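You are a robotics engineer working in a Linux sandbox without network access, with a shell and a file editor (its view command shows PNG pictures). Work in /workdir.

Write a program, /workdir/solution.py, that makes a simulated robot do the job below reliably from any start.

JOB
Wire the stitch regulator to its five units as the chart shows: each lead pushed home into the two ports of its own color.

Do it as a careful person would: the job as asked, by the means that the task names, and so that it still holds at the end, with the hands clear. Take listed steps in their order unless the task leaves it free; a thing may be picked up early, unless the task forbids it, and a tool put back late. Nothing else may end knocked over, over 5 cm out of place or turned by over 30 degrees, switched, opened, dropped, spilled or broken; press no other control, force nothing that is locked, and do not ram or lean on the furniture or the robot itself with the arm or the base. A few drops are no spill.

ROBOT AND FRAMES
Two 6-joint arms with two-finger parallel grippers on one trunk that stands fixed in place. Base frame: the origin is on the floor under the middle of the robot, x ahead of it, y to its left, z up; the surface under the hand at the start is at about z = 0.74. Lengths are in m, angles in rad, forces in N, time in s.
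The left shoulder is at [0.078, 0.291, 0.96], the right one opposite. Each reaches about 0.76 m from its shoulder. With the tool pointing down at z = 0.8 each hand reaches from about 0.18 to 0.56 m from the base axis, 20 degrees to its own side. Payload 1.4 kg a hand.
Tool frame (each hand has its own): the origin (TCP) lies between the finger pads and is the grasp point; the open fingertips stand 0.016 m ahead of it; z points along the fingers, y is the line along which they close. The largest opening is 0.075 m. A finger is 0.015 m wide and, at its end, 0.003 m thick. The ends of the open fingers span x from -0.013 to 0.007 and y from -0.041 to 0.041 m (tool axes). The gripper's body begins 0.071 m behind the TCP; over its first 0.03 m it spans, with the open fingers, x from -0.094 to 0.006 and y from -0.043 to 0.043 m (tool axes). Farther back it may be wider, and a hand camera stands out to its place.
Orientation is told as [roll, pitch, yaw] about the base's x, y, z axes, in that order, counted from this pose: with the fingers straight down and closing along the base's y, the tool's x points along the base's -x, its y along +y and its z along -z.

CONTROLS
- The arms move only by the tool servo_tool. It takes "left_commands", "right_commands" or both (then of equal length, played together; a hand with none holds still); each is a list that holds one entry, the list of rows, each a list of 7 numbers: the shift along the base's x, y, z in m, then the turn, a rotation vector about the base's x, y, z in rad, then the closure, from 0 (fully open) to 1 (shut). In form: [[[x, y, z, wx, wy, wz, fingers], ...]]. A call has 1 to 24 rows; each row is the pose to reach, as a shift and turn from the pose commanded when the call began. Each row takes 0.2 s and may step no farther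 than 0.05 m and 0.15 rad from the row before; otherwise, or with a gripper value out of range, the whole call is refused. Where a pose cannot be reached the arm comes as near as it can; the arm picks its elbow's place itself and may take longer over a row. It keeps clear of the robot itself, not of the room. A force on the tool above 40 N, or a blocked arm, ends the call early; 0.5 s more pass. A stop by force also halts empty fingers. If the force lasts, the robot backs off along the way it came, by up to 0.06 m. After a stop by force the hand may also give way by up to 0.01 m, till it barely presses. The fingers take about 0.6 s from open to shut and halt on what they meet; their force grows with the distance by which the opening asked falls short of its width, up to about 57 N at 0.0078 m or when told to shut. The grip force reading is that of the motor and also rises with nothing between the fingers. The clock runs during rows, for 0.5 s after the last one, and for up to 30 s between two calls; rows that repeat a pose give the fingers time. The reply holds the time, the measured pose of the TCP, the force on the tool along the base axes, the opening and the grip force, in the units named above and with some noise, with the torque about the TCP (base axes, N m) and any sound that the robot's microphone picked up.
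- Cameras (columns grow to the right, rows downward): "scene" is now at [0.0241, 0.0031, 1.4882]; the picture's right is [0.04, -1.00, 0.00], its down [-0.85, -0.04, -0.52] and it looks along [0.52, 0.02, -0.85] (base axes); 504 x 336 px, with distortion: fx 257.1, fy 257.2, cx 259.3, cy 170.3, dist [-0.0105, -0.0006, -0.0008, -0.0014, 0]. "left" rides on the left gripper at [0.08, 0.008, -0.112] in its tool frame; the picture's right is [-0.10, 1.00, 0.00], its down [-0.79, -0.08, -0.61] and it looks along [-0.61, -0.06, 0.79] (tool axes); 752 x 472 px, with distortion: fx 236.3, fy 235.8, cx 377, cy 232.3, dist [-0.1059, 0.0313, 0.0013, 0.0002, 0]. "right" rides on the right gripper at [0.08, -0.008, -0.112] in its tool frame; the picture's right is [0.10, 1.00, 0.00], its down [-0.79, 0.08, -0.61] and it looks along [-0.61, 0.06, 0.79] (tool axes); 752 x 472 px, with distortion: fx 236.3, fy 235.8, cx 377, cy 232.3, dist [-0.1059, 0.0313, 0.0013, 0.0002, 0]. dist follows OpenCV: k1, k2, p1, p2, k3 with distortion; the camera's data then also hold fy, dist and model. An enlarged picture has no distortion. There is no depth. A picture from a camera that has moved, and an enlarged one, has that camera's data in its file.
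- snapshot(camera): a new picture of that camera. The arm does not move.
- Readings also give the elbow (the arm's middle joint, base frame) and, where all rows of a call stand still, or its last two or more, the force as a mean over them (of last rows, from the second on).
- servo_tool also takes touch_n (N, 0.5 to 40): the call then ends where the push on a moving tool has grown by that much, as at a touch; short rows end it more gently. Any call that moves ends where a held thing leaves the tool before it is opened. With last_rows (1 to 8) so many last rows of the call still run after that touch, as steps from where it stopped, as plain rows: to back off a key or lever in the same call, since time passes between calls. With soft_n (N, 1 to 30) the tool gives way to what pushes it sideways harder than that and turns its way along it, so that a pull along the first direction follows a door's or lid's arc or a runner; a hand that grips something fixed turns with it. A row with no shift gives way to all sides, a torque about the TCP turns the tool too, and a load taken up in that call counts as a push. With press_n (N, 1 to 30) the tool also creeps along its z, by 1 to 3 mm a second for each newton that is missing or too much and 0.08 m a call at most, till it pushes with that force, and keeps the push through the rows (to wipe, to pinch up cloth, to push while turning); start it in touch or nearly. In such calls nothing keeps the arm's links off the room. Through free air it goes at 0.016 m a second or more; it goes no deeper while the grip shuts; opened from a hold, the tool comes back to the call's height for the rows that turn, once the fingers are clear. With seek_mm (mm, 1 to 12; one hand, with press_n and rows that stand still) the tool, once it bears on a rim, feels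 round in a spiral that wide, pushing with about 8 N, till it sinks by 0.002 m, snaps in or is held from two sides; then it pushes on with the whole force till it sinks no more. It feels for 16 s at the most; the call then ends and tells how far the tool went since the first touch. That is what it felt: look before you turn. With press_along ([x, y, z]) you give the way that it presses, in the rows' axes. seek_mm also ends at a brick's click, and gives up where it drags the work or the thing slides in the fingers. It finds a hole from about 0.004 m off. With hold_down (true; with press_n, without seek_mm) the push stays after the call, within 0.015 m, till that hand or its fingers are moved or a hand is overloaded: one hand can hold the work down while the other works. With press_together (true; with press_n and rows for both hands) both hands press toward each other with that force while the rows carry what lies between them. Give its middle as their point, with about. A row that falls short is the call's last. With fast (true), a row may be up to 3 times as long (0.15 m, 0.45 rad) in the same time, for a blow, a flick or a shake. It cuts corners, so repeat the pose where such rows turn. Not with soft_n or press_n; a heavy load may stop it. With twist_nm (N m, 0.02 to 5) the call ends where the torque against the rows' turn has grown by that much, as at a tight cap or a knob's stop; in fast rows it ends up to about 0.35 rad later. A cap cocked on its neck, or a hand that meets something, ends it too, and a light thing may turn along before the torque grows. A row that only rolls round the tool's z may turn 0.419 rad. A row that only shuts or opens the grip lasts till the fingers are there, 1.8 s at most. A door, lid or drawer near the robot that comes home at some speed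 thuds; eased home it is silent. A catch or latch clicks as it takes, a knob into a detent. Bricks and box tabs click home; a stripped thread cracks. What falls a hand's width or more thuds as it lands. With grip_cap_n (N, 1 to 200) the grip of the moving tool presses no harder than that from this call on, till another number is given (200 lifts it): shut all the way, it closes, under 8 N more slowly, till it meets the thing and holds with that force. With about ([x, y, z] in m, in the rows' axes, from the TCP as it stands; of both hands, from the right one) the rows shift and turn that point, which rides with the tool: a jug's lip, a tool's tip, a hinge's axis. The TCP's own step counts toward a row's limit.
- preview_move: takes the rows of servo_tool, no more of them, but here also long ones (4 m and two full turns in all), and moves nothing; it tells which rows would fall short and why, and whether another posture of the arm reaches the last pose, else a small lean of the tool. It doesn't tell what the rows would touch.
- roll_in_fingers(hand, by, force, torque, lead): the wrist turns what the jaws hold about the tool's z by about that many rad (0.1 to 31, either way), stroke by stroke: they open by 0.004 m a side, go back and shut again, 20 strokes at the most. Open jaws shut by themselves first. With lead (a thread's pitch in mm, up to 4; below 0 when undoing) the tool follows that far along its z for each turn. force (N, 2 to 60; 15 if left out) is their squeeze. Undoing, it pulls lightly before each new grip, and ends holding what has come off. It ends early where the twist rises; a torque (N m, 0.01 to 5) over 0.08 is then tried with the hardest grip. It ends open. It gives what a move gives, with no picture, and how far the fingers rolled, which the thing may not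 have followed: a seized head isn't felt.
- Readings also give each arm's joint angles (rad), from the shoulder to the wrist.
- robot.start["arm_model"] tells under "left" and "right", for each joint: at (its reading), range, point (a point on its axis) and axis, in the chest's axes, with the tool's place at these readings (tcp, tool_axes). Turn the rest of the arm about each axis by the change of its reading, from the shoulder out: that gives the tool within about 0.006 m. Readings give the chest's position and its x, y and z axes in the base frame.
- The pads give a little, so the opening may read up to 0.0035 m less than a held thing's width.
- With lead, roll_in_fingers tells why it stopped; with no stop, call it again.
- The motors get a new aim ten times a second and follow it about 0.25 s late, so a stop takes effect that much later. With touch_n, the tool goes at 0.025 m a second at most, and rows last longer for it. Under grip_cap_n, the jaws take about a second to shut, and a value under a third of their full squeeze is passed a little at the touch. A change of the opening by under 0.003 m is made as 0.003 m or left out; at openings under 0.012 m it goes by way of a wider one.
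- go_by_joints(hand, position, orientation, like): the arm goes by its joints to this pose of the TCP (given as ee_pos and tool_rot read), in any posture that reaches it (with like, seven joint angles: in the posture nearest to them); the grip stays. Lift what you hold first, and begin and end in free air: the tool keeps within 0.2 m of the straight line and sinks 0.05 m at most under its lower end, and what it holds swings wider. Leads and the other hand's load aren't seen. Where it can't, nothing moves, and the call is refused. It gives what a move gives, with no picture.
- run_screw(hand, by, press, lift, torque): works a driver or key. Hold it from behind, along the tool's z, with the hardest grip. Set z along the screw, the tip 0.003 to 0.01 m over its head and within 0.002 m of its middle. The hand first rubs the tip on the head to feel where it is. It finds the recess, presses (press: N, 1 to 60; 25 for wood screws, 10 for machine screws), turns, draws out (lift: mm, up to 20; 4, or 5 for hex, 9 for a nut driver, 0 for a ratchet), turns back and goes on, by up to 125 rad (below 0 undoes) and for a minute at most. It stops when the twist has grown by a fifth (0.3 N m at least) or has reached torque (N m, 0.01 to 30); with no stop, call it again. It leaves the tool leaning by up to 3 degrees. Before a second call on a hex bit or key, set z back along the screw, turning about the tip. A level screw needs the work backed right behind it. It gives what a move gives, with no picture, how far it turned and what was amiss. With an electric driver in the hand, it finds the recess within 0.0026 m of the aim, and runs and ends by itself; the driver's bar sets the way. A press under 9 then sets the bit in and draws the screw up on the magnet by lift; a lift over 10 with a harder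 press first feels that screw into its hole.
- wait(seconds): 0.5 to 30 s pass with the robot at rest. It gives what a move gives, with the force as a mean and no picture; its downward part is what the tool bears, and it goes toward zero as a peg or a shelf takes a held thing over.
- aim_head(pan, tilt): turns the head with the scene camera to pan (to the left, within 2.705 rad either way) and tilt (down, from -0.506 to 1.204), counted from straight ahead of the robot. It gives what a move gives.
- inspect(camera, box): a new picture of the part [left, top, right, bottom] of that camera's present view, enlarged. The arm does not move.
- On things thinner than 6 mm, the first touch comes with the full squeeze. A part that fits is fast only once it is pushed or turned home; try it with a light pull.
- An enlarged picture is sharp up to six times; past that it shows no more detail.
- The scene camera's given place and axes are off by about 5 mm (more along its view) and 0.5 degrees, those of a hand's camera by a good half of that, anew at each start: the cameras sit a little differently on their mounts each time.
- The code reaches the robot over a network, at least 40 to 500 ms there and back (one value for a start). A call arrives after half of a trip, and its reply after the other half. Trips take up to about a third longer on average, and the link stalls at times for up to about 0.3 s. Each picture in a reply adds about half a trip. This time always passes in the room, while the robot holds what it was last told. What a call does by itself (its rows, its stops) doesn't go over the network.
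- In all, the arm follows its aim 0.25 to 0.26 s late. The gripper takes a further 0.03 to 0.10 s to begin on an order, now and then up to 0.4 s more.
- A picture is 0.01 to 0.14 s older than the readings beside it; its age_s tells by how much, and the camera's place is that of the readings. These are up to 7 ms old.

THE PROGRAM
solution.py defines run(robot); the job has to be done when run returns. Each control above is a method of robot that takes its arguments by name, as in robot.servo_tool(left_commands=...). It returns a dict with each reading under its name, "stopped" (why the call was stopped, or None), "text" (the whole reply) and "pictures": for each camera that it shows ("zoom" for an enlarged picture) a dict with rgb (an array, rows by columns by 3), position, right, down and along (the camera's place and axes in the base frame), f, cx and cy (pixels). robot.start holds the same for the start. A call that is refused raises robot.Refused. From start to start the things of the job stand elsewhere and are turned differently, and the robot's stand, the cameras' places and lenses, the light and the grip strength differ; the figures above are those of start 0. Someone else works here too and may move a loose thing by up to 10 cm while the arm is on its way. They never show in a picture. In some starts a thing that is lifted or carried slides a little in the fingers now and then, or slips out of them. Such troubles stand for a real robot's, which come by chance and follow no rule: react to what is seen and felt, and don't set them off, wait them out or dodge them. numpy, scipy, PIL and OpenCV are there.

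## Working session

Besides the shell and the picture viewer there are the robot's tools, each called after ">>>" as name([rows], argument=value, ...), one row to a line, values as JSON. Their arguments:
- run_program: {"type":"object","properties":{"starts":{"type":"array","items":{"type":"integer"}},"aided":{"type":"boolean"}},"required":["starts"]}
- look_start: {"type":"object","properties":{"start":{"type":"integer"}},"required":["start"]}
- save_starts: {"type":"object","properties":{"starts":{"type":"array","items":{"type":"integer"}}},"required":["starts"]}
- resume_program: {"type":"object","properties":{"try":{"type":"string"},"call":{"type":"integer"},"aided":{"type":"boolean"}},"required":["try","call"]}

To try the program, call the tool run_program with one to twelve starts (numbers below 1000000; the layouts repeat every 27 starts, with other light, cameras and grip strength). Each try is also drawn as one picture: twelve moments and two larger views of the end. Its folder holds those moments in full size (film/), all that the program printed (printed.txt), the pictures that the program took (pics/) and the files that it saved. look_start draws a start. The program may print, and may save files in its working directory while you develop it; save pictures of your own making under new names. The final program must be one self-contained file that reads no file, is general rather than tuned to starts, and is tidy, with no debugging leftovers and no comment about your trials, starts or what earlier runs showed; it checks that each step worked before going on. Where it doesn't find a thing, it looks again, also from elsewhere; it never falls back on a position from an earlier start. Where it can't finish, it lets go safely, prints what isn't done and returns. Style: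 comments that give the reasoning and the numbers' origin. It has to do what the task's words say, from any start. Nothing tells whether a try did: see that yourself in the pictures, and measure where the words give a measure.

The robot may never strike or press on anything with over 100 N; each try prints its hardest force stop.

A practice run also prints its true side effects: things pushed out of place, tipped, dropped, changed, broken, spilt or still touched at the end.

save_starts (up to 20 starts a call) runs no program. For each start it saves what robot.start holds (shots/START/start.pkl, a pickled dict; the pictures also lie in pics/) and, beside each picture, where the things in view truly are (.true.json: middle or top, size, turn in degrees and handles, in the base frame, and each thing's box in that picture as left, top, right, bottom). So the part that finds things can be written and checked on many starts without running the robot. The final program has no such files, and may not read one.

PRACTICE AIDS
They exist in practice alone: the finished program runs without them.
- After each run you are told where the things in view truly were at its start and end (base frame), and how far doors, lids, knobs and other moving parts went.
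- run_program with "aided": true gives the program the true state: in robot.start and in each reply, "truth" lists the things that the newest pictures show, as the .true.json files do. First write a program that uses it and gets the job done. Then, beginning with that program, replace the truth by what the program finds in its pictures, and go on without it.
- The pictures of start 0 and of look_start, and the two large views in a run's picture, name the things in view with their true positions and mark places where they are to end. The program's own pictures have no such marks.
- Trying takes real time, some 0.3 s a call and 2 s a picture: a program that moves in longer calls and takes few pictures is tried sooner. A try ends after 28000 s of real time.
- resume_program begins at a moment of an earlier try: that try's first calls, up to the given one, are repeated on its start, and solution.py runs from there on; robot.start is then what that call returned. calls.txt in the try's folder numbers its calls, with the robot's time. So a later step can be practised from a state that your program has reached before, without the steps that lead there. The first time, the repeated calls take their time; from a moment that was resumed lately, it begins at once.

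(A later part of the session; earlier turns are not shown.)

```bash
cd /workdir; cat src/b_see.py src/c_plug.py src/d_fingers.py
```

```text
# ---------------------------------------------------------------------------
# Pictures
# ---------------------------------------------------------------------------
# Each colour's hue and half width of hue (degrees), and the saturation that it has at least.
HUES = {"yellow": (52, 26, 0.33), "green": (128, 42, 0.24), "blue": (218, 38, 0.3), "red": (356, 28, 0.35)}


class View:
    """A picture with its lens, and the camera's pose (axes: right, down, along)."""

    def __init__(self, picture, balance=None):
        rgb = np.asarray(picture["rgb"], "f4")[..., :3]
        if balance is None:
            # The light parts of a whole picture are mostly table, which is taken as grey.
            light = rgb.min(2)
            table = np.median(rgb[light >= np.percentile(light, 75)], axis=0) + 1
            balance = table.mean() / table
        self.rgb, self.balance = rgb * balance, balance
        u, _, v = np.linalg.svd(np.array([picture["right"], picture["down"], picture["along"]], float).T)
        self.told = self.pose = Pose(picture["position"], u @ v)
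        self.f = np.array([picture["f"], picture.get("fy", picture["f"])], float)
        self.centre = np.array([picture["cx"], picture["cy"]]) - 0.5     # given from the pixels' corners
        self.dist = np.array(picture.get("dist", np.zeros(5)), float)
        self.maps = {}

    def project(self, points, pose=None):
        pose = pose or self.pose
        seen = (np.asarray(points) - pose.p) @ pose.R
        depth = np.maximum(seen[..., 2], 1e-3)
        a, b = seen[..., 0] / depth, seen[..., 1] / depth
        k1, k2, p1, p2, _ = self.dist
        r = a * a + b * b
        gain = 1 + r * (k1 + r * k2) if k2 >= 0 else 1 + k1 * np.minimum(r, 4) + k2 * np.minimum(r, 4) ** 2
        return np.stack([a * gain + 2 * p1 * a * b + p2 * (r + 2 * a * a),
                         b * gain + p1 * (r + 2 * b * b) + 2 * p2 * a * b], -1) * self.f + self.centre

    def inside(self, uv, margin=1):
        height, width = self.rgb.shape[:2]
        return ((uv > margin) & (uv < np.array([width, height]) - 1 - margin)).all(-1)

    def warp(self, image, points):
        uv = np.clip(self.project(points), -9, 9999).astype("f4")
        return cv2.remap(image, uv[..., 0], uv[..., 1], cv2.INTER_LINEAR), self.inside(uv)

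    def map(self, name):
        """'white': the weakest channel. A colour's name: 0 to 1, how much each pixel has that colour."""
        if name not in self.maps:
            rgb = cv2.GaussianBlur(self.rgb, (0, 0), 0.6)
            if name == "white":
                value = rgb.min(2)
            else:
                # Saturation and hue, so that shade matters little; the 25 keeps the grain of dark parts out.
                strength = (rgb.max(2) - rgb.min(2)) / (rgb.max(2) + 25)
                hue, width, full = HUES[name]
                off = np.abs((cv2.cvtColor(rgb, cv2.COLOR_RGB2HSV)[..., 0] - hue + 180) % 360 - 180)
                value = np.clip(1.5 * strength / full - 0.5, 0, 1) * np.clip((width - off) / 10, 0, 1)
            self.maps[name] = value
        return self.maps[name]


class Camera:
    def __init__(self, robot, name):
        self.robot, self.name, self.lens = robot, name, None

    def whole(self):
        picture = self.robot.snapshot(camera=self.name)["pictures"][self.name]
        self.lens = View(picture, self.lens and self.lens.balance)
        return self.lens

    def enlarged(self, pose, at, zoom):
        """An enlarged picture round a point, for a camera that now has this pose."""
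        size = np.array(self.lens.rgb.shape[1::-1])
        half = size / (2 * zoom)
        middle = np.clip(self.lens.project(at, pose), half, size - half)
        box = [int(v) for v in (*(middle - half), *(middle + half))]
        return View(self.robot.inspect(camera=self.name, box=box)["pictures"]["zoom"], self.lens.balance)


def sample(image, uv):
    return map_coordinates(image, [uv[..., 1], uv[..., 0]], order=1, mode="nearest")


def solve(residual, spread, information, start=None, steps=6):
    """Robust Gauss-Newton. residual(x) has errors of about spread, with outliers; x has the prior mean 0
    and the given information matrix. Returns x, the data's own information and the last residuals."""
    x = np.zeros(len(information)) if start is None else np.array(start, float)
    for _ in range(steps):
        r = residual(x)
        J = np.stack([residual(x + d) - r for d in np.eye(len(x)) * 1e-6], 1) / 1e-6
        weight = 1 / (spread ** 2 + r ** 2)
        H = J.T @ (J * weight[:, None])
        x = x - np.linalg.solve(H + information, J.T @ (weight * r) + information @ x)
    return x, H, residual(x)


def information_of(*deviations):
    return np.diag(1 / np.hstack(deviations) ** 2)


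def strongest(profiles, offsets):
    """Where each profile peaks (between its samples, by a parabola), and how high."""
    rows = np.arange(len(profiles))
    k = profiles[:, 1:-1].argmax(1) + 1
    a, b, c = profiles[rows, k - 1], profiles[rows, k], profiles[rows, k + 1]
    between = np.clip(0.5 * (a - c) / np.minimum(a - 2 * b + c, -1e-9), -1, 1)
    return offsets[k] + between * (offsets[1] - offsets[0]), np.where((b >= a) & (b >= c), b, 0)


# ---------------------------------------------------------------------------
# The row of ports. Its frame: origin in the regulator's middle port, x into the ports, y along the row.
# ---------------------------------------------------------------------------
def plate_spots(view, row, reach):
    """The middles of the coloured plates, each sought within reach of where it is expected."""
    step = 0.001
    span = np.arange(-reach - 0.02, reach + 0.02 + step / 2, step)
    a, b = np.abs(np.meshgrid(*[np.arange(-0.02, 0.02 + step / 2, step)] * 2))
    ring = ((a < PLATE[0]) & (b < PLATE[1]) & ((a > 0.006) | (b > 0.004))).astype("f4")
    pattern = ring / ring.sum() - (1 - ring) / (1 - ring).sum()
    points, spots = [], []
    for colour, along in PORTS:
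        if colour == "black":
            continue
        ys, zs = np.meshgrid(span + along, span)
        flat, _ = view.warp(view.map(colour), row(np.stack([0 * ys, ys, zs], -1)))
        _, score, _, (i, k) = cv2.minMaxLoc(cv2.matchTemplate(flat, pattern, cv2.TM_CCORR))
        if score > 0.45:
            points.append(row([0, along, 0]))
            spots.append(view.project(row([0, along + i * step - reach, k * step - reach])))
    return np.array(points), np.array(spots)


def frame_edges(view, row, pose, reach):
    """Points on the inner edge of the plates' white frames: the model's point, the pixel found for it,
    the edge's normal there, and 2 * port + (1 if upright). Only edges with the plate's colour inside and
    white outside count."""
    t = np.linspace(-0.85, 0.85, 8)
    sides = [((s, u), (s, 0)) for s in (-1, 1) for u in t] + [((u, s), (0, s)) for s in (-1, 1) for u in t]
    spot = np.array([[0, along + a * PLATE[0], b * PLATE[1]] for _, along in PORTS for (a, b), _ in sides])
    out = np.array([[0, a, b] for _ in PORTS for _, (a, b) in sides], float)
    port = np.repeat(np.arange(len(PORTS)), len(sides))
    offsets = np.arange(-reach, reach + 1e-9, 0.0001)
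    uv = view.project(row(spot[:, None] + offsets[:, None] * out[:, None]), pose)
    white = view.map("white")
    found, rise = strongest(gaussian_filter1d(sample(white, uv), 2, axis=1, order=1), offsets)

    def pixel(shift):
        return view.project(row(spot + (found + shift)[:, None] * out), pose)

    edge, inner, line = pixel(0), pixel(-0.0017), pixel(0.0006)
    good = view.inside(uv).all(1) & (rise > 0) & (sample(white, line) > 1.25 * sample(white, inner) + 8)
    good &= np.linalg.norm(edge - inner, axis=1) > 0.7
    colours = np.array([colour for colour, _ in PORTS])[port]
    for colour in COLOURS[1:]:
        has = sample(view.map(colour), inner) > 0.3
        good &= np.where(colours == colour, has, ~has | (colours != "black"))
    good &= (colours != "black") | (sample(white, pixel(0.0026)) < 0.8 * sample(white, line))
    tangent = view.project(row(spot + found[:, None] * out + 1e-3 * np.cross(out, X)), pose) - edge
    normal = unit(tangent[:, ::-1] * [1, -1] + 1e-9)
    normal *= np.sign((normal * (edge - inner)).sum(1, keepdims=True))
    return row(spot)[good], edge[good], normal[good], (2 * port + (out[:, 1] != 0))[good]


def fit_row(view, row, covariance, reach=0.0):
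    """The camera's pose as the ports show it. Returns the change of view.pose, the picture's information
    on it and the number of edge points that fit at each port; None if too little of the row is seen."""
    prior = np.linalg.inv(covariance)
    change = np.zeros(6)
    if reach:
        points, spots = plate_spots(view, row, reach)
        if len(points):
            pixel = view.f[0] / np.linalg.norm(points - view.pose.p, axis=1)
            change, _, _ = solve(lambda x: ((view.project(points, view.pose + x) - spots) / pixel[:, None]).ravel(),
                                 0.002, prior, steps=12)
    # Blur draws the thin frame's inner edge inward; that shift, in pixels, is fitted as a seventh number.
    prior, change = block_diag(prior, 4.0 if view.dist.any() else 50.0), np.r_[change, 0]
    for band in (0.005, 0.003, 0.0015, 0.0012):
        points, edge, normal, kind = frame_edges(view, row, view.pose + change[:6], band)
        if len(points) < 16:
            return None
        spread = max(0.35, 0.12 * band * view.f[0] / np.linalg.norm(points - view.pose.p, axis=1).min())
        change, H, error = solve(lambda x: ((view.project(points, view.pose + x[:6]) - edge) * normal).sum(1) - x[6],
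                                 spread, prior, change, 4)
    fitting = np.abs(error) < 0.8
    fits = np.bincount(kind[fitting], minlength=2 * len(PORTS)).reshape(-1, 2).min(1)    # both ways, at each port
    information = H[:6, :6] - np.outer(H[:6, 6], H[6, :6]) / (H[6, 6] + prior[6, 6])
    return (change[:6], information, fits) if (fits >= 4).sum() >= 2 and fitting.mean() > 0.7 else None

# ---------------------------------------------------------------------------
# Plugs. A plug's frame: origin in the middle of its body, x toward its tip, z through its broad face.
# ---------------------------------------------------------------------------
BODY = np.array([0.015, 0.009, 0.0075])     # half sizes of the body, the same for all plugs
ROUNDING = 0.003                            # radius of the body's edges
BOOT = 0.010                                # length of the cone that leads the cable out
# The metal tip: length, half width, half height. Black and red are round.
TIPS = {"black": (0.010, 0.0028, 0.0028), "yellow": (0.013, 0.0058, 0.004), "green": (0.013, 0.0058, 0.004),
        "blue": (0.009, 0.006, 0.0023), "red": (0.030, 0.0032, 0.0032)}
CORNERS = np.array(list(itertools.product((-1, 1), repeat=3)), float)


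def tip_corners(colour):
    length, width, height = TIPS[colour]
    return CORNERS * [length / 2, width, height] + X * (BODY[0] + length / 2)


def boot_corners(length=BOOT):
    width = np.where(CORNERS[:, :1] > 0, 0.004, 0.0022)
    return CORNERS * (X * length / 2 + width * (Y + Z)) - X * (BODY[0] + length / 2)


def covered(uv, outline, margin=0.0):
    hull = cv2.convexHull(np.float32(outline))
    return np.array([cv2.pointPolygonTest(hull, (float(u), float(v)), True) > -margin for u, v in uv], bool)


def body_outline(eye):
    """Points of the body's outline seen from eye, half a millimetre apart, with the outward direction and
    the outline's direction. The body is a core box with a ball rolled round it."""
    core = BODY - ROUNDING
    points, outs, alongs = [], [], []
    for signs in CORNERS:
        corner = signs * core
        ray = unit(corner - eye)
        across = unit(np.cross(ray, Y if abs(ray[1]) < 0.7 else X))
        for angle in np.arange(0, 2 * np.pi, 0.0005 / ROUNDING):
            out = np.cos(angle) * across + np.sin(angle) * np.cross(ray, across)
            if (out * signs).min() > 0.05:
                points.append(corner + (ROUNDING - 0.0001) * out)       # the corners are cut a little flat
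                outs.append(out)
                alongs.append(np.cross(ray, out))
        for axis in np.flatnonzero(signs > 0):
            along = np.eye(3)[axis]
            out = unit(np.cross(along, ray))
            out *= np.sign(out @ signs)
            if (out * signs).min() > -0.02:
                length = 2 * core[axis]
                for t in np.linspace(0, length, int(length * np.linalg.norm(np.cross(along, ray)) / 0.0005) + 2):
                    points.append(corner - t * along + ROUNDING * out)
                    outs.append(out)
                    alongs.append(along)
    return np.array(points), np.array(outs), np.array(alongs)


def plug_edges(view, plug, colour, reach, hidden):
    """Points of the body's outline (plug frame), the pixels found for them and the normals there."""
    eye = plug.inv()(view.pose.p)
    points, outs, alongs = body_outline(eye)
    uv = view.project(plug(points))
    pixel = view.f[0] / np.linalg.norm(eye)
    free = ~covered(uv, view.project(plug(boot_corners(BOOT + 0.004))), 0.001 * pixel)
    if hidden:
        free &= ~hidden(points, plug(points))
    if eye[0] > 0:
        free &= ~covered(uv, view.project(plug(tip_corners(colour))), 0.0005 * pixel)
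    points, outs, alongs = points[free], outs[free], alongs[free]
    offsets = np.arange(-reach, reach + 1e-9, 0.0001)
    lines = points[:, None] + offsets[:, None] * outs[:, None]
    # Each profile is the mean of three side by side, against the grain of the picture.
    uv = np.stack([view.project(plug(lines + s * alongs[:, None])) for s in (-0.0004, 0, 0.0004)])
    rgb = np.log(np.stack([sample(view.rgb[..., c], uv).mean(0) for c in range(3)], -1) + 15)
    slope = gaussian_filter1d(rgb, 1.5, axis=1, order=1)
    if colour == "black":
        has = None
        strength = np.abs(slope.mean(2))
        least = 0.012
    else:
        has = sample(view.map(colour), uv).mean(0)
        fall = np.maximum(-gaussian_filter1d(has, 2.5, axis=1, order=1), 0)
        strength = np.sqrt(np.linalg.norm(slope, axis=2) * fall)
        least = 0.025
    found, height = strongest(strength * np.exp(-0.5 * (offsets / reach) ** 2), offsets)
    edge = view.project(plug(points + found[:, None] * outs))
    tangent = view.project(plug(points + found[:, None] * outs + 1e-3 * alongs)) - edge
    good = view.inside(uv[1]).all(1) & (height > least)
    return points[good], edge[good], unit(tangent[:, ::-1] * [1, -1] + 1e-9)[good], len(points)


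def fit_plug(view, plug, colour, deviations, bands=(0.003, 0.002, 0.001, 0.0007), hidden=None):
    """Refines a plug's pose on its outline. deviations: how far the pose may be off, along and about
    the plug's axes. hidden tells which points to leave out. Returns the pose and the share of the outline
    that fits."""
    def moved(x):
        return plug @ Pose(x[:3], turn(x[3:]))

    prior = information_of(deviations)
    pixel = view.f[0] / np.linalg.norm(plug.p - view.pose.p)
    change = np.zeros(6)
    for band in bands:
        points, edge, normal, count = plug_edges(view, moved(change), colour, band, hidden)
        if len(points) < 10:
            return plug, 0.0
        change, _, error = solve(lambda x: ((view.project(moved(x)(points)) - edge) * normal).sum(1),
                                 max(0.6, 0.2 * band * pixel), prior, change, 4)
    fit_plug.last = (points, edge, normal, error)  #DBG
    return moved(change), (np.abs(error) < max(0.7, 0.0003 * pixel)).sum() / count


def plane(xs, ys, z):
    return np.stack([*np.meshgrid(xs, ys), np.full((len(ys), len(xs)), z)], -1)


def from_above(view, colour, xs, ys, z, dark=0.7):
    """The picture laid onto a level plane: how much each spot has the lead's colour, and where it is in view."""
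    grid = plane(xs, ys, z)
    if colour != "black":
        return view.warp(view.map(colour), grid)
    # Black is what has no colour and less than the share dark of the light of the table round it.
    light, seen = view.warp(view.rgb.max(2), grid)
    light[~seen] = np.median(light[seen]) if seen.any() else 1
    size = int(0.04 / (xs[1] - xs[0])) | 1
    ground = cv2.morphologyEx(cv2.blur(light, (3, 3)), cv2.MORPH_CLOSE, np.ones((size, size)))
    coloured, _ = view.warp(sum(view.map(other) for other in COLOURS[1:]), grid)
    return np.clip(0.5 + (dark - light / (ground + 1)) / 0.3, 0, 1) * np.clip(1 - 3 * coloured, 0, 1), seen


def find_plugs(view, colour, low, high, step=0.001):
    """Plugs of a colour that lie on the table between the corners low and high, as (score, pose), best first."""
    z = TABLE + BODY[2]
    margin = int(0.06 / step)
    xs, ys = [np.arange(a - margin * step, b + margin * step, step) for a, b in zip(low, high)]
    flat, _ = from_above(view, colour, xs, ys, z)
    disc = cv2.getStructuringElement(cv2.MORPH_ELLIPSE, (int(0.016 / step) | 1,) * 2).astype("f4")
    solid = cv2.GaussianBlur(cv2.filter2D(flat, -1, disc / disc.sum()), (0, 0), 0.004 / step)
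    peaks = (solid == cv2.dilate(solid, disc.astype("u1"))) & (solid > 0.45)
    peaks = np.argwhere(peaks[margin:-margin, margin:-margin]) + margin
    half, play = int(0.042 / step), int(0.012 / step)
    found = []
    for k, i in sorted(peaks, key=lambda peak: -solid[tuple(peak)])[:10]:
        middle = np.array([xs[i], ys[k], z])
        window = flat[k - half - play:k + half + play + 1, i - half - play:i + half + play + 1]

        def shape(plug, points):
            rays = plug(points) - view.pose.p
            spots = view.pose.p + rays * ((z - view.pose.p[2]) / rays[:, 2:])
            hull = cv2.convexHull(np.int32(np.round(((spots - middle)[:, :2] / step + half) * 16)))
            return cv2.fillConvexPoly(np.zeros((2 * half + 1,) * 2, "f4"), hull, 1, shift=4)

        best = (0, None)
        for heading in np.radians(np.arange(0, 360, 7.5)):
            plug = level(middle, heading)
            # The body has the colour and the ring round it has not. The boot and the cable's start,
            # against the same spot before the tip, tell back from front.
            body = shape(plug, CORNERS * (BODY - 0.001))
            tail = shape(plug, boot_corners(BOOT + 0.008) * [1, 0.8, 0.5]) * (1 - body)
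            nose = shape(plug, boot_corners(BOOT + 0.008) * [-1, 0.8, 0.5]) * (1 - body)
            ring = shape(plug, CORNERS * (BODY + [0.004, 0.004, 0])) * (1 - shape(plug, CORNERS * BODY)) * (1 - tail)
            pattern = sum(weight * part / max(part.sum(), 1)
                          for weight, part in ((0.75, body), (-0.75, ring), (0.25, tail), (-0.25, nose)))
            _, score, _, spot = cv2.minMaxLoc(cv2.matchTemplate(window, pattern.astype("f4"), cv2.TM_CCORR))
            if score > best[0]:
                best = (score, plug.shifted(np.r_[np.array(spot) - play, 0] * step))
        if best[0] > 0.3:
            found.append(best)
    found.sort(key=lambda item: -item[0])
    return [item for n, item in enumerate(found)
            if all(np.linalg.norm(item[1].p - other.p) > 0.016 for _, other in found[:n])]



def refine_plug(view, colour, plug, search):
    """A plug's pose in a near view, and how well it fits. It may lie on its side, or tilted on a cable.
    Its outline does not tell back from front, so that stays as given."""
    def score(guess, deviations):
        fit, share = fit_plug(view, guess, colour, deviations)
        # A narrower plug looks like one that is farther off, but none lies below the table.
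        return fit, share - max(TABLE + BODY[2] - 0.004 - fit.p[2], 0) / 0.012

    guesses = [plug]
    for _, found in find_plugs(view, colour, plug.p[:2] - 0.03, plug.p[:2] + 0.03, 0.0007)[:2] if search else []:
        guesses.append(level(found.p, found.heading() + np.pi * (np.cos(found.heading() - plug.heading()) < 0)))
        guesses.append(level(found.p, plug.heading()))
    fit, share = max((score(guess, [0.005, 0.005, 0.003, 0.01, 0.01, 0.2]) for guess in guesses), key=lambda item: item[1])
    if share < 0.8:
        flat = [level(guess.p, guess.heading()) for guess in [fit] + guesses[1:2]]
        guesses = [fit] + [pose @ Pose(Z * 0.002, turn(np.array(tilt))) for pose in flat
                           for tilt in ((np.pi / 2, 0, 0), (0, 0.25, 0), (0, -0.25, 0))]
        fit, share = max([(fit, share + 0.1)] + [score(guess, [0.004] * 3 + [0.15, 0.1, 0.1]) for guess in guesses],
                         key=lambda item: item[1])
    return fit, share

# ---------------------------------------------------------------------------
# The hand's own fingers tell where its camera really sits.
# ---------------------------------------------------------------------------
OPENING = 0.075
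FINGERTIP = np.array([0.0053, 0.0015, 0.0148])  # tool frame, of a shut finger: the corner that is nearest the camera


def finger_outline(side):
    """The open fingers' ends as their camera sees them: points and outward directions, tool frame.
    side is +1 for the left hand, whose camera sits toward the tool's +y, and -1 for the right."""
    points, outs = [], []
    for sign in (1, -1):
        pad = 6.0 if sign == side else 7.2      # more of the far finger's pad is in view
        lines = [((5.5, -26), (1.2, -2)), ((0.4, -0.1), (-0.4, -0.1)), ((-2.2, -2.3), (-pad, -17.4))]   # mm
        for a, b in np.array(lines):
            t = np.linspace(0, 1, max(5, int(np.linalg.norm(b - a))))[:, None]
            flat, (dy, dz) = 0.001 * (a + t * (b - a)), unit(b - a)
            points.append((FINGERTIP + Y * OPENING / 2 + np.c_[0 * t, flat]) * [1, sign, 1])
            outs.append(np.tile([0, dz * sign, -dy], (len(t), 1)))
    return np.vstack(points), np.vstack(outs)


def fit_fingers(view, tool, side):
    """The true pose of the tool, given one that may be some mm off, and the share of the outline that fits."""
    points, outs = finger_outline(side)
    light = np.log(cv2.GaussianBlur(view.rgb.max(2), (0, 0), 0.7) + 15)

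    def contrast(shifts):
        inner, outer = [sample(light, view.project(tool(shifts[:, None] + points + s * outs))) for s in (-0.001, 0.001)]
        return np.clip(outer - inner, 0, 0.5).mean(1)

    span = np.arange(-0.010, 0.0101, 0.0007)
    eye = unit(tool.inv()(view.pose.p))
    shifts = np.array([a * Y + b * unit(np.cross(Y, eye)) + c * eye for a in span for b in span for c in (-0.004, 0, 0.004)])
    change = np.r_[shifts[contrast(shifts).argmax()], 0, 0, 0]

    def moved(x):
        return tool @ Pose(x[:3], turn(x[3:]))

    for band in (0.0015, 0.001, 0.0007):
        offsets = np.arange(-band, band + 1e-9, 0.0001)
        uv = view.project(moved(change)(points[:, None] + offsets[:, None] * outs[:, None]))
        found, rise = strongest(gaussian_filter1d(sample(light, uv), 1.5, axis=1, order=1), offsets)
        spot = points + found[:, None] * outs
        edge = view.project(moved(change)(spot))
        normal = unit((view.project(moved(change)(spot + 1e-3 * np.cross(outs, X))) - edge)[:, ::-1] * [1, -1])
        good = rise > 0.02
        change, _, error = solve(lambda x: ((view.project(moved(x)(points)) - edge) * normal).sum(1)[good], 0.6,
                                 information_of([0.004] * 3, [0.001] * 3), change, 4)
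    return moved(change), (np.abs(error) < 1.0).sum() / len(points)
```

View /workdir/start0/pics/000_scene.png

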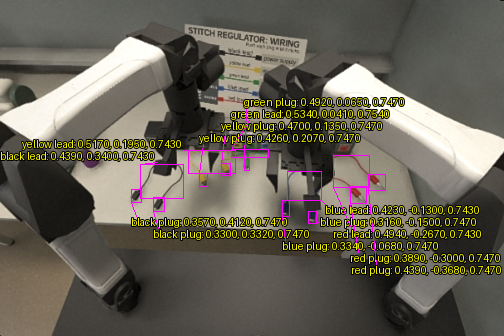

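```bash
cd /workdir; cat brief.py; ls runs | tail -8; python3 brief.py 030_start0 | cut -c1-260
```

```text
import sys,re
last={}
for l in open(f'runs/{sys.argv[1]}/notes.txt'):
    l=l.rstrip()
    n=l.split()[0] if l.split() else ''
    if not n.isdigit(): print(l); continue
    if len(sys.argv)>2 and not int(sys.argv[2])<=int(n)<=int(sys.argv[3]): continue
    if ' LAYOUT' in l:
        parts=dict(re.findall(r'(\w\w\w):((?:\([^)]*\)[\d.]+)+)',l)); out=[]
        for c,v in parts.items():
            P=sorted(tuple(map(int,m)) for m in re.findall(r'\((-?\d+),(-?\d+) (\d+)\)',v))
            for p in P:
                if not any(abs(p[0]-q[0])+abs(p[1]-q[1])<8 and abs(p[2]-q[2])<8 for q in last.get(c,[])): out.append(f'{c}({p[0]},{p[1]} {p[2]})')
            last[c]=P
        print(f'   [{n}]',' '.join(out),' '.join(sorted(set(re.findall(r'\w+>\w+',l)))) if not n.isdigit() or len(out)>8 else '')
    elif ' STEP' in l: print(l.replace('STEP ',''),end='')
    elif 'SETBACK' in l: print(' **',l.split('SETBACK')[1][:60],end='')
    elif ' push ' in l: print(' P'+('!' if 'snap' in l or 'click' in l else ''),end='')
    elif ' slide ' in l: print(' s',end='')
    elif '  width' in l: print(' g',end='')
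    elif ' feel 0' in l: print(' f',end='')
    elif 'tipping' in l: print(' TIP',end='')
    elif ' ! ' in l: print(' <'+('blocked' if 'blocked' in l else l.split(' ! ')[1][:110])+'>',end='')
    elif 'ERROR' in l: print(l)
print()
029_start0
029_start1
029_start2
029_start5
030_start0
030_start1
030_start3
030_start4
   [9] bla(-214,282 162) bla(-188,362 163) yel(-117,158 212) yel(-73,86 211) gre(-59,-68 174) gre(-51,15 176) blu(-229,-199 167) blu(-211,-117 168) red(-148,-344 216) red(-99,-411 216) gre>yel
9 4.3 left green (-59,-68 174) B 25 -> (-186,-80 240) g   [36] gre(-187,-69 186) gre(-132,49 127) 
36 4.3 right red (-148,-344 216) B 3 -> (-152,-180 90) g   [61] red(-152,-187 134) 
61 2.6 right red (-152,-187 134) A 3 -> (-139,-165 100) 7 g g f s s P P!   [109] red(-112,-406 264) 
109 0.6 right red (-112,-406 264) A 35 ->  9 g f s s <blocked> P s s <blocked> P s s <blocked> P s g f s s P P!   [201]  
201 4.2 left yellow (-117,158 212) B 15 -> (-120,278 90) g   [217] yel(-120,274 127) yel(-74,83 202) 
217 2.2 left yellow (-120,274 127) A -12 -> (-115,299 95) 1 g g f P!   [256]  
256 4.5 right yellow (-76,84 209) B 35 -> (-190,64 270) g   [272] yel(-195,73 250) 
272 1.2 left yellow (-195,73 250) A 35 ->  4 g f f P!   [305]  
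305 3.9 left green (-136,48 122) B 15 -> (-174,143 60) g   [321] gre(-194,-58 212) gre(-183,128 92) 
321 2.0 left green (-183,128 92) A 3 -> (-172,183 69) 2 g g g g g **  the plug did not go in   [388] gre(-210,-18 187) gre(-194,138 102) 
388 2.6 left green (-210,-18 187) A -25 -> (-182,17 231) 5 g g **  the fingers do not hold the plug alone   [414] gre(-196,133 191) gre(-182,31 214) 
414 3.7 left black (-188,362 162) B -12 -> (-148,441 90) g   [430] bla(-144,436 119) 
430 1.4 left black (-144,436 119) A 35 ->  3 g f P!   [457] bla(-217,279 122) bla(-22,101 155) gre(-200,24 210) 
457 2.4 left black (-217,279 122) A 3 -> (-188,293 91) 0 g g f P!   [492] gre(-225,115 204) 
492 4.5 left green (-204,25 211) A 3 -> (-126,6 248) 5 g g f P!   [526] gre(-213,56 140) gre(-32,1 188) 
526 4.0 left green (-213,56 140) B 15 -> (-190,191 75) g   [542] gre(-182,145 90) 
542 3.5 left green (-182,145 90) A 3 -> (-212,175 68) 2 g **  the plug is not where it was seen   [561] gre(-212,132 96) 
561 1.9 left green (-212,132 96) A -12 -> (-184,144 48) 2 g g f P!   [600]  
600 2.8 right blue (-211,-117 168) A -25 -> (-183,-100 126) 6 g g g f f f f f f f f P!   [691]  
691 4.6 right blue (-231,-200 165) B 15 -> (-190,-241 285) g   [707] blu(-203,-244 272) 
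707 2.2 right blue (-203,-244 272) A 3 -> (-178,-234 294) 8 g g f P P!   [743]  
```

```bash
cd /workdir; python3 brief.py 030_start3 | cut -c1-260; cat sub.py
```

```text
   [9] bla(-160,298 174) bla(-150,381 175) yel(-97,204 203) yel(-65,126 204) gre(-91,18 199) gre(-63,-62 199) blu(-153,-133 192) blu(-135,-215 192) red(-153,-277 210) red(-110,-349 210) 
9 6.5 left green (-91,18 199) B 15 -> (-186,117 75) g   [34] gre(-188,113 129) gre(-77,-69 236) 
34 3.1 left yellow (-65,126 205) A -25 -> (-130,20 243) 4 g g f P!   [74] yel(-115,202 196) 
74 4.0 left yellow (-115,202 196) B 3 -> (-80,230 60) g   [91] yel(-89,242 79) 
91 2.2 left yellow (-89,242 79) A 20 -> (-122,245 59) 1 g g f P P!   [126] yel(-26,57 158) 
126 4.2 right green (-77,-69 236) B 15 -> (-87,-154 300) g   [151] gre(-186,106 122) gre(-97,-144 283) 
151 1.7 right green (-97,-144 283) A 35 ->  5 g f P!   [179] gre(-200,108 201) 
179 4.7 left green (-200,108 201) B -12 -> (-80,220 45) g   [196] gre(-86,229 51) 
196 1.0 left green (-86,229 51) A 35 ->  2 g f P P!   [225]  
225 3.6 left blue (-153,-132 190) B 35 -> (-113,-27 75) **  no free way   [230]  
230 4.1 right blue (-153,-132 190) B -12 -> (-177,-10 105) g   [246] blu(-179,-17 144) blu(-137,-215 200) 
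246 2.3 right blue (-179,-17 144) A 20 -> (-159,-25 108) 6 g g f f f f f f f f f f f f f f f f f f f f f f f f **  the plug did not go in   [424] blu(-159,-35 108) blu(-158,-219 199) 
424 1.3 right blue (-158,-32 108) A 35 ->  6 g f P!   [451]  
451 3.4 right blue (-159,-220 193) B 3 -> (-80,-190 300) g   [467] blu(-131,-225 261) 
467 1.6 right blue (-131,-225 261) A 20 -> (-93,-190 286) 8 g g f P!   [500]  
500 4.4 right red (-153,-277 211) B 3 -> (-206,-159 90) g   [516] red(-209,-163 141) red(-125,-360 239) 
516 1.6 right red (-125,-360 239) A 20 -> (-113,-338 269) 9 g g f s s P P!   [558] red(-208,-159 175) 
558 4.0 right red (-208,-159 175) B -12 -> (-190,-124 90) g   [574] red(-202,-118 123) 
574 1.1 right red (-202,-118 123) A 35 ->  7 g f s s P!   [607]  
607 4.2 left black (-160,298 174) B -12 -> (-190,184 270) g   [623] bla(-190,188 221) 
623 2.5 left black (-152,383 168) B -25 -> (-91,407 60) g   [639] bla(-190,187 196) bla(-94,407 96) 
639 0.4 left black (-94,407 96) A 35 ->  0 g f P P!   [668] bla(-192,185 186) 
668 4.5 left black (-192,185 186) B 3 -> (-190,144 255) g   [684] bla(-200,144 214) 
684 3.0 left black (-200,144 214) A 20 -> (-175,133 251) 3 g g g f f f f f f f f f f f f f f f f f f **  the plug did not go in   [834] bla(-187,135 251) 
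834 1.7 left black (-187,135 251) A 35 ->  3 g f f P!   [866]  

def sub(p,*pairs):
    s=open(p).read()
    for a,b in pairs:
        assert s.count(a)>=1,(p,a[:70]); s=s.replace(a,b)
    open(p,'w').write(s)
def between(p,a,b,new):
    s=open(p).read(); i=s.index(a); k=s.index(b,i) if b else len(s); open(p,'w').write(s[:i]+new+s[k:])
```

```bash
cd /workdir; awk '$1>=246 && $1<=330' runs/030_start3/notes.txt | cut -c1-200 | head -70
```

```text
246 LAYOUT t=375 bla:(-150,381 175)1.6(-160,298 174)1.5 yel:(-26,57 158)1.4 blu:(-137,-215 200)1.9(-179,-17 144)1.8 red:(-111,-349 210)1.9(-153,-277 211)1.9 bla>yel gre>yel gre>yel
246 SEATED 1:0.2/0.6 2:-1.0/0.9 4:-0.1/0.3 5:-0.9/0.8
246 STEP 2.3 right blue (-179,-17 144) A 20 -> (-159,-25 108) 6
250   see blue [-180.6  -14.8  -32.5] [ -0.4  -1.  142.9] 1.0 err [-11.  -5.   2.] -0
252   see blue [-180.3  -13.9  -32.8] [ -0.9  -1.1 142.7] 1.0 err [-10.  -4.   2.] -0
254   see blue [-180.5  -13.4  -32.6] [ -0.9  -1.4 142.8] 1.0 err [-11.  -3.   2.] -0
254   grasp miss [0.1 3.2 0.1] [ 0.3 -1.   1. ]
255   width 0.017 held [-5.1 -0.  15. ] [180.  -18.9 180. ] seen [-5.1 -3.4 15. ] [ 178.4  -18.9 -179.8]
260   see blue [-157.9  -28.7  -31.3] [ -0.4  -0.3 107.8] 0.61 err [-4. -5.  4.] -21
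260   grasp miss [ 2.   1.9 -3.6] [-0.4  0.1  1.1]
262   see blue [-157.2  -30.7  -29.9] [ -1.    0.1 107.6] 0.52 err [-3. -5.  3.] -21
262   grasp miss [ 1.8  1.7 -3.4] [ 0.4  1.1 -2.5]
264   see blue [-157.7  -32.2  -29.5] [ -0.9  -0.2 107.6] 0.56 err [-5. -4.  3.] -20
264   grasp miss [ 0.8  1.7 -3. ] [ 1.3  0.5 -1.6]
266   width 0.0173 held [-6.9 -0.  15.6] [180.  -34.4 180. ] seen [-6.9 -2.3 15.6] [178.9 -34.4 179.8]
268   hold [ 1.5 -0.4  0.3] [-0.8  3.3 -0. ] 1.0 0.0173
271   slid? [ 0.   0.3 -0.2] [ 0. -0. -0.] 1.0 0.017
273   at 13 [-13.5   1.3  -0.4] [ 0.1  0.1 -0.1] [-3.7 -2.   2.2]  true [-2.  9. -2.] -92.0 92
274   at 4 [-4.   0.6  0.4] [ 0.2 -0.2 -0.1] [-2.3 -1.6  0.1]  true [ 8.  8. -1.] -91.0 92
275   in [-2.3  0.8  0.4] [-0.1  0.6  0.3] [-5.6 -1.3  1.7]  true [10.  8. -1.] -91.0 91
277   feel 0 [-0.6  0.   0.4] [0.2 0.5 0.7] [-3.5  0.3  3. ]  true [11.  7. -1.] -91.0 91
279   at 4 [-4.6 -0.6  0.7] [-0.2 -0.1  0. ] [-2.7 -0.9  1.5]  true [ 8.  7. -1.] -91.0 92
280   in [-3.   0.1  0.2] [-0.3  0.7  0.3] [-5.3 -1.6  3.1]  true [10.  7. -1.] -91.0 91
282   feel 0 [-0.5  0.1  0.4] [-0.1  0.6  0.2] [-6.2 -1.4  2.1]  true [11.  7.  0.] -91.0 91
284   at 4 [-4.4  0.5 -0.1] [0.2 0.1 0. ] [-5.1 -1.3  1.1]  true [ 9.  8. -1.] -91.0 92
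285   in [-3.   0.1 -0.1] [-0.3  0.8  0.3] [-5.9 -1.6  3.7]  true [10.  7.  0.] -91.0 91
287   feel 0 [0.3 0.  0.4] [0.1 0.6 0.4] [-8.2 -2.3  2.4]  true [12.  7. -1.] -91.0 91
289   at 4 [-5.4 -0.4 -2.4] [-0.2  0.3  0.2] [-2.3 -0.7 -0.3]  true [ 7.  7. -4.] -91.0 91
290   in [-4.1 -0.6 -5.3] [-0.6  1.3  0.2] [-3.5 -1.1  0.4]  true [ 8.  6. -6.] -91.0 90
292   feel 0 [-3.2 -0.8 -5.8] [-0.7  1.4  0.5] [-1.3  1.7 -0.1]  true [ 8.  6. -6.] -91.0 90
294   at 4 [-5.3  0.6  0.4] [-0.1  0.2 -0.6] [-3.  -2.6  1. ]  true [9. 6. 0.] -92.0 92
295   in [-4.2 -1.  -2.7] [-0.9  1.2  0. ] [-7.5 -1.5  3. ]  true [ 9.  6. -2.] -91.0 91
297   feel 0 [-3.1 -1.5 -1.7] [-0.8  1.2  0.1] [-5.5  0.4  4.1]  true [ 9.  6. -2.] -91.0 91
299   at 4 [-4.5 -1.2  0.2] [ 0.1 -0.2 -0. ] [-5.4 -1.7  1.1]  true [ 8.  6. -1.] -91.0 92
300   in [-3.7 -0.8 -0. ] [-0.2  1.1  0.6] [-6.2 -1.5  2.9]  true [9. 6. 0.] -91.0 91
302   feel 0 [-0.9 -0.3  0.4] [0.1 0.9 0.4] [-4.5 -1.6  1.6]  true [11.  7.  0.] -91.0 91
306   hold [ 0.1  0.1 -0.1] [ 0.1  0.1 -0.1] 1.0 0.017
309   slid? [-0.   0.2 -0.2] [ 0. -0. -0.] 1.0 0.017
311   at 13 [-13.7   3.2   1.8] [ 0.1 -0.3  0.2] [-1.3  0.4  1.1]  true [-2. 10.  1.] -90.0 92
312   at 4 [-5.7  0.   0.5] [-0.1 -0.2 -0.1] [-1.9 -1.8  0.3]  true [ 6.  7. -1.] -91.0 92
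313   in [-2.7  1.   0.5] [-0.2  0.8  0.5] [-5.5 -0.8  2.7]  true [9. 8. 0.] -90.0 91
315   feel 0 [-0.7 -0.3  0.4] [-0.2  0.8  0.5] [-4.3 -0.7  1.6]  true [11.  7.  0.] -90.0 91
317   at 4 [-3.7 -0.4  0.2] [-0.   0.1 -0. ] [-3.7 -1.6  1.2]  true [ 9.  7. -1.] -91.0 92
318   in [-2.6  0.3  0.3] [-0.3  0.7  0.1] [-4.9 -1.2  2.1]  true [10.  8. -1.] -90.0 91
320   feel 0 [-0.5  0.2  0.2] [-0.2  0.5  0.2] [-5.1 -0.7  2.4]  true [11.  7. -1.] -90.0 91
322   at 4 [-4.4 -0.3  0.3] [ 0.1  0.1 -0.2] [-2.1 -0.9  0.1]  true [ 8.  7. -1.] -91.0 92
323   in [-2.7  0.2  0. ] [-0.4  0.8  0. ] [-5.5 -0.8  1.6]  true [10.  8.  0.] -91.0 91
325   feel 0 [0.7 0.2 0.2] [-0.1  0.4 -0. ] [-2.9  0.1  2.2]  true [12.  7. -1.] -90.0 91
327   at 4 [-3.8 -0.1  0.1] [-0.2 -0.2 -0.2] [-2.8 -0.7  1.4]  true [ 9.  7. -1.] -91.0 92
328   in [-2.4  0.2  0.1] [-0.6  0.8  0.4] [-5.4 -0.6  3.4]  true [10.  7. -1.] -90.0 91
330   feel 0 [-0.7 -0.1  0.2] [-0.2  0.6  0.4] [-3.2  1.1  1.5]  true [11.  7. -1.] -90.0 91
```

```bash
cd /workdir; awk '$1>=321 && $1<=414' runs/030_start0/notes.txt | cut -c1-200 | head -70
```

```text
321 LAYOUT t=568 bla:(-215,282 162)1.7(-188,362 162)1.6 gre:(-183,128 92)1.9(-194,-58 212)1.8 blu:(-211,-117 168)1.8(-229,-199 167)1.8 yel>bla
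321 SEATED 1:0.4/0.7 4:1.0/0.8 7:0.0/1.0 9:0.9/0.8
321 STEP 2.0 left green (-183,128 92) A 3 -> (-172,183 69) 2
324   see green [-181.6  124.9  -36.1] [-0.2 -0.1 92.2] 1.0 err [14.  2. -1.] 0
326   see green [-181.6  125.1  -35.6] [ 0.7 -0.4 92.5] 0.95 err [14.  2. -1.] 0
328   see green [-181.3  124.9  -34.6] [ 0.8 -0.6 92.4] 1.0 err [14.  2.  0.] 0
328   grasp miss [ 0.8  1.1 -1.5] [-0.3  1.1  2.5]
329   width 0.0168 held [-4.1 -0.  11.5] [180.   -2.4 180. ] seen [-4.1 -1.2 11.5] [-179.3   -2.4  179.9]
334   see green [-176.1  175.4  -33.9] [ 9.3 12.1 75.5] 0.35 err [15. 11.  0.] -12
334   grasp miss [ 8.1 -0.2 -2. ] [-0.9  1.1  1.4]
336   see green [-178.5  163.7  -34.3] [ 0.1  4.2 88.3] 0.83 err [13.  5. -0.] -2
336   grasp miss [12.4  0.5  1.7] [-1.7  1.1  1.2]
338   see green [-182.6  151.5  -32.3] [ 0.2  1.6 88.3] 1.0 err [14.  0.  2.] -1
338   grasp miss [14.2  1.2 -1.2] [ 2.1 -0.4 -1. ]
340   width 0.0168 held [-5.5 -0.  17.7] [180.  -36.3 180. ] seen [-5.5 -0.1 17.7] [-179.9  -36.3  179.8]
342   hold [-17.7   0.3  -1.4] [1.9 0.  0.2] 0.89 0.0168
347   see green [-175.9  176.8  -33.6] [ 3.1 13.1 75.5] 0.41 err [16. 13.  0.] -11
347   grasp miss [ 5.7  0.1 -2.5] [ 0.5 -0.3 -0.4]
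349   see green [-180.5  164.5  -32.6] [-1.1  1.4 89.2] 1.0 err [14.  2.  2.] -1
349   grasp miss [14.7  1.5 -0.4] [ 0.  -1.  -0.9]
351   see green [-183.   153.9  -33. ] [-0.4  1.  87.9] 1.0 err [13.  1.  1.] -1
351   grasp miss [12.3  1.2  0.4] [-0.2  0.7  0.3]
353   width 0.0172 held [-3.7  0.  16.7] [180.  -36.1 180. ] seen [-3.7  0.  16.7] [179.5 -36.1 179.9]
355   hold [-8.4  0.3  0.3] [ 1.7  3.  -0. ] 1.0 0.017
360   see green [-177.8  173.6  -33.1] [ 6.  13.2 74.8] 0.37 err [16. 13.  2.] -15
360   grasp miss [ 7.3 -0.2 -4.2] [ 2.1 -0.6 -0.4]
362   see green [-180.5  161.3  -32.8] [-0.2  3.9 89.4] 0.85 err [14.  3.  1.] -3
362   grasp miss [14.2  1.1 -0.2] [ 0.2  0.  -0.9]
364   see green [-182.   150.7  -33.3] [-0.6  3.4 88.8] 0.83 err [13.  3.  1.] -4
364   grasp miss [12.1  1.2  1.7] [-1.2  1.5  0.3]
366   width 0.0168 held [-2.  -0.  17.6] [180.  -37.1 180. ] seen [-2.  -0.  17.6] [179.3 -37.1 179.9]
368   hold [-10.    0.2  -1. ] [ 1.6 -0.5  0.3] 0.96 0.0168
373   see green [-177.4  174.3  -33. ] [ 1.7 12.7 76. ] 0.42 err [15. 11.  2.] -12
373   grasp miss [ 6.3 -0.2 -3.7] [-0.5  1.  -0.4]
375   see green [-181.2  161.3  -32.6] [-1.4  2.5 89.6] 0.92 err [14.  2.  2.] -1
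375   grasp miss [14.9  1.6  0.1] [ 1.2 -0.9 -1.2]
377   see green [-182.9  150.5  -33.4] [-1.2  1.9 88.4] 0.84 err [14.  1.  1.] -3
377   grasp miss [12.5  1.3  1.5] [-1.5  2.7  0.6]
379   width 0.017 held [-1.7 -0.  17.5] [180. -37. 180.] seen [-1.7 -0.4 17.5] [178.8 -37.  179.9]
381   hold [-11.2   0.2   0.1] [ 1.4 -1.3  0.3] 0.75 0.0168
381 SETBACK the plug did not go in
388 LAYOUT t=670 bla:(-215,282 162)1.7(-188,362 162)1.6 gre:(-194,138 102)1.9(-210,-18 187)1.8 blu:(-211,-117 168)1.8(-229,-199 167)1.8 yel>bla
388 SEATED 1:0.4/0.7 4:1.0/0.8 7:-0.1/1.0 9:0.9/0.9
388 STEP 2.6 left green (-210,-18 187) A -25 -> (-182,17 231) 5
392   see green [-210.6  -25.7  -34.7] [  -1.4   -0.7 -172.8] 1.0 err [13. -2.  0.] 0
394   see green [-210.   -25.8  -33.1] [  -1.2   -1.  -172.7] 1.0 err [13. -2.  2.] 0
396   see green [-208.7  -24.9  -32.3] [  -1.    -1.5 -172.4] 1.0 err [15. -1.  3.] 1
396   grasp miss [ 1.9  0.6 -1.2] [ 0.2 -1.8  0.5]
397   width 0.017 held [-2.6 -0.  13. ] [180.  26. 180.] seen [-2.6 -0.7 13. ] [178.5  26.  179.8]
402   see green [-168.9   29.2  -28.5] [   1.1    4.8 -139.6] 0.62 err [23.  9.  7.] 0
402   grasp miss [16.   0.6 -4.9] [-1.8 -0.7 -0.2]
404   see green [-172.7   24.8  -31.2] [  -0.    -4.9 -144.1] 0.65 err [20.  5.  4.] -4
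404   grasp miss [-4.1  0.2  3.7] [ 0.1 -1.  -2. ]
406   see green [-164.6   31.9  -25.7] [   0.1   -6.6 -135.3] 0.65 err [28. 12.  9.] 6
406   grasp miss [10.9 -0.2 -3.5] [-1.  -0.8  0.1]
408   width 0.0 held [-4.2 -0.  18.3] [180.  -33.2 180. ] seen [-4.2 -0.8 18.3] [-180.   -33.2  180. ]
408 SETBACK the fingers do not hold the plug alone
414 LAYOUT t=720 bla:(-188,362 162)1.6(-215,282 162)1.6 gre:(-182,31 214)1.8(-196,133 191)1.8 blu:(-229,-199 167)1.8(-211,-117 168)1.8 yel>bla bla>gre
414 SEATED 1:0.4/0.8 4:1.0/0.8 7:-0.0/1.0 9:0.9/0.9
414 STEP 3.7 left black (-188,362 162) B -12 -> (-148,441 90) 
```

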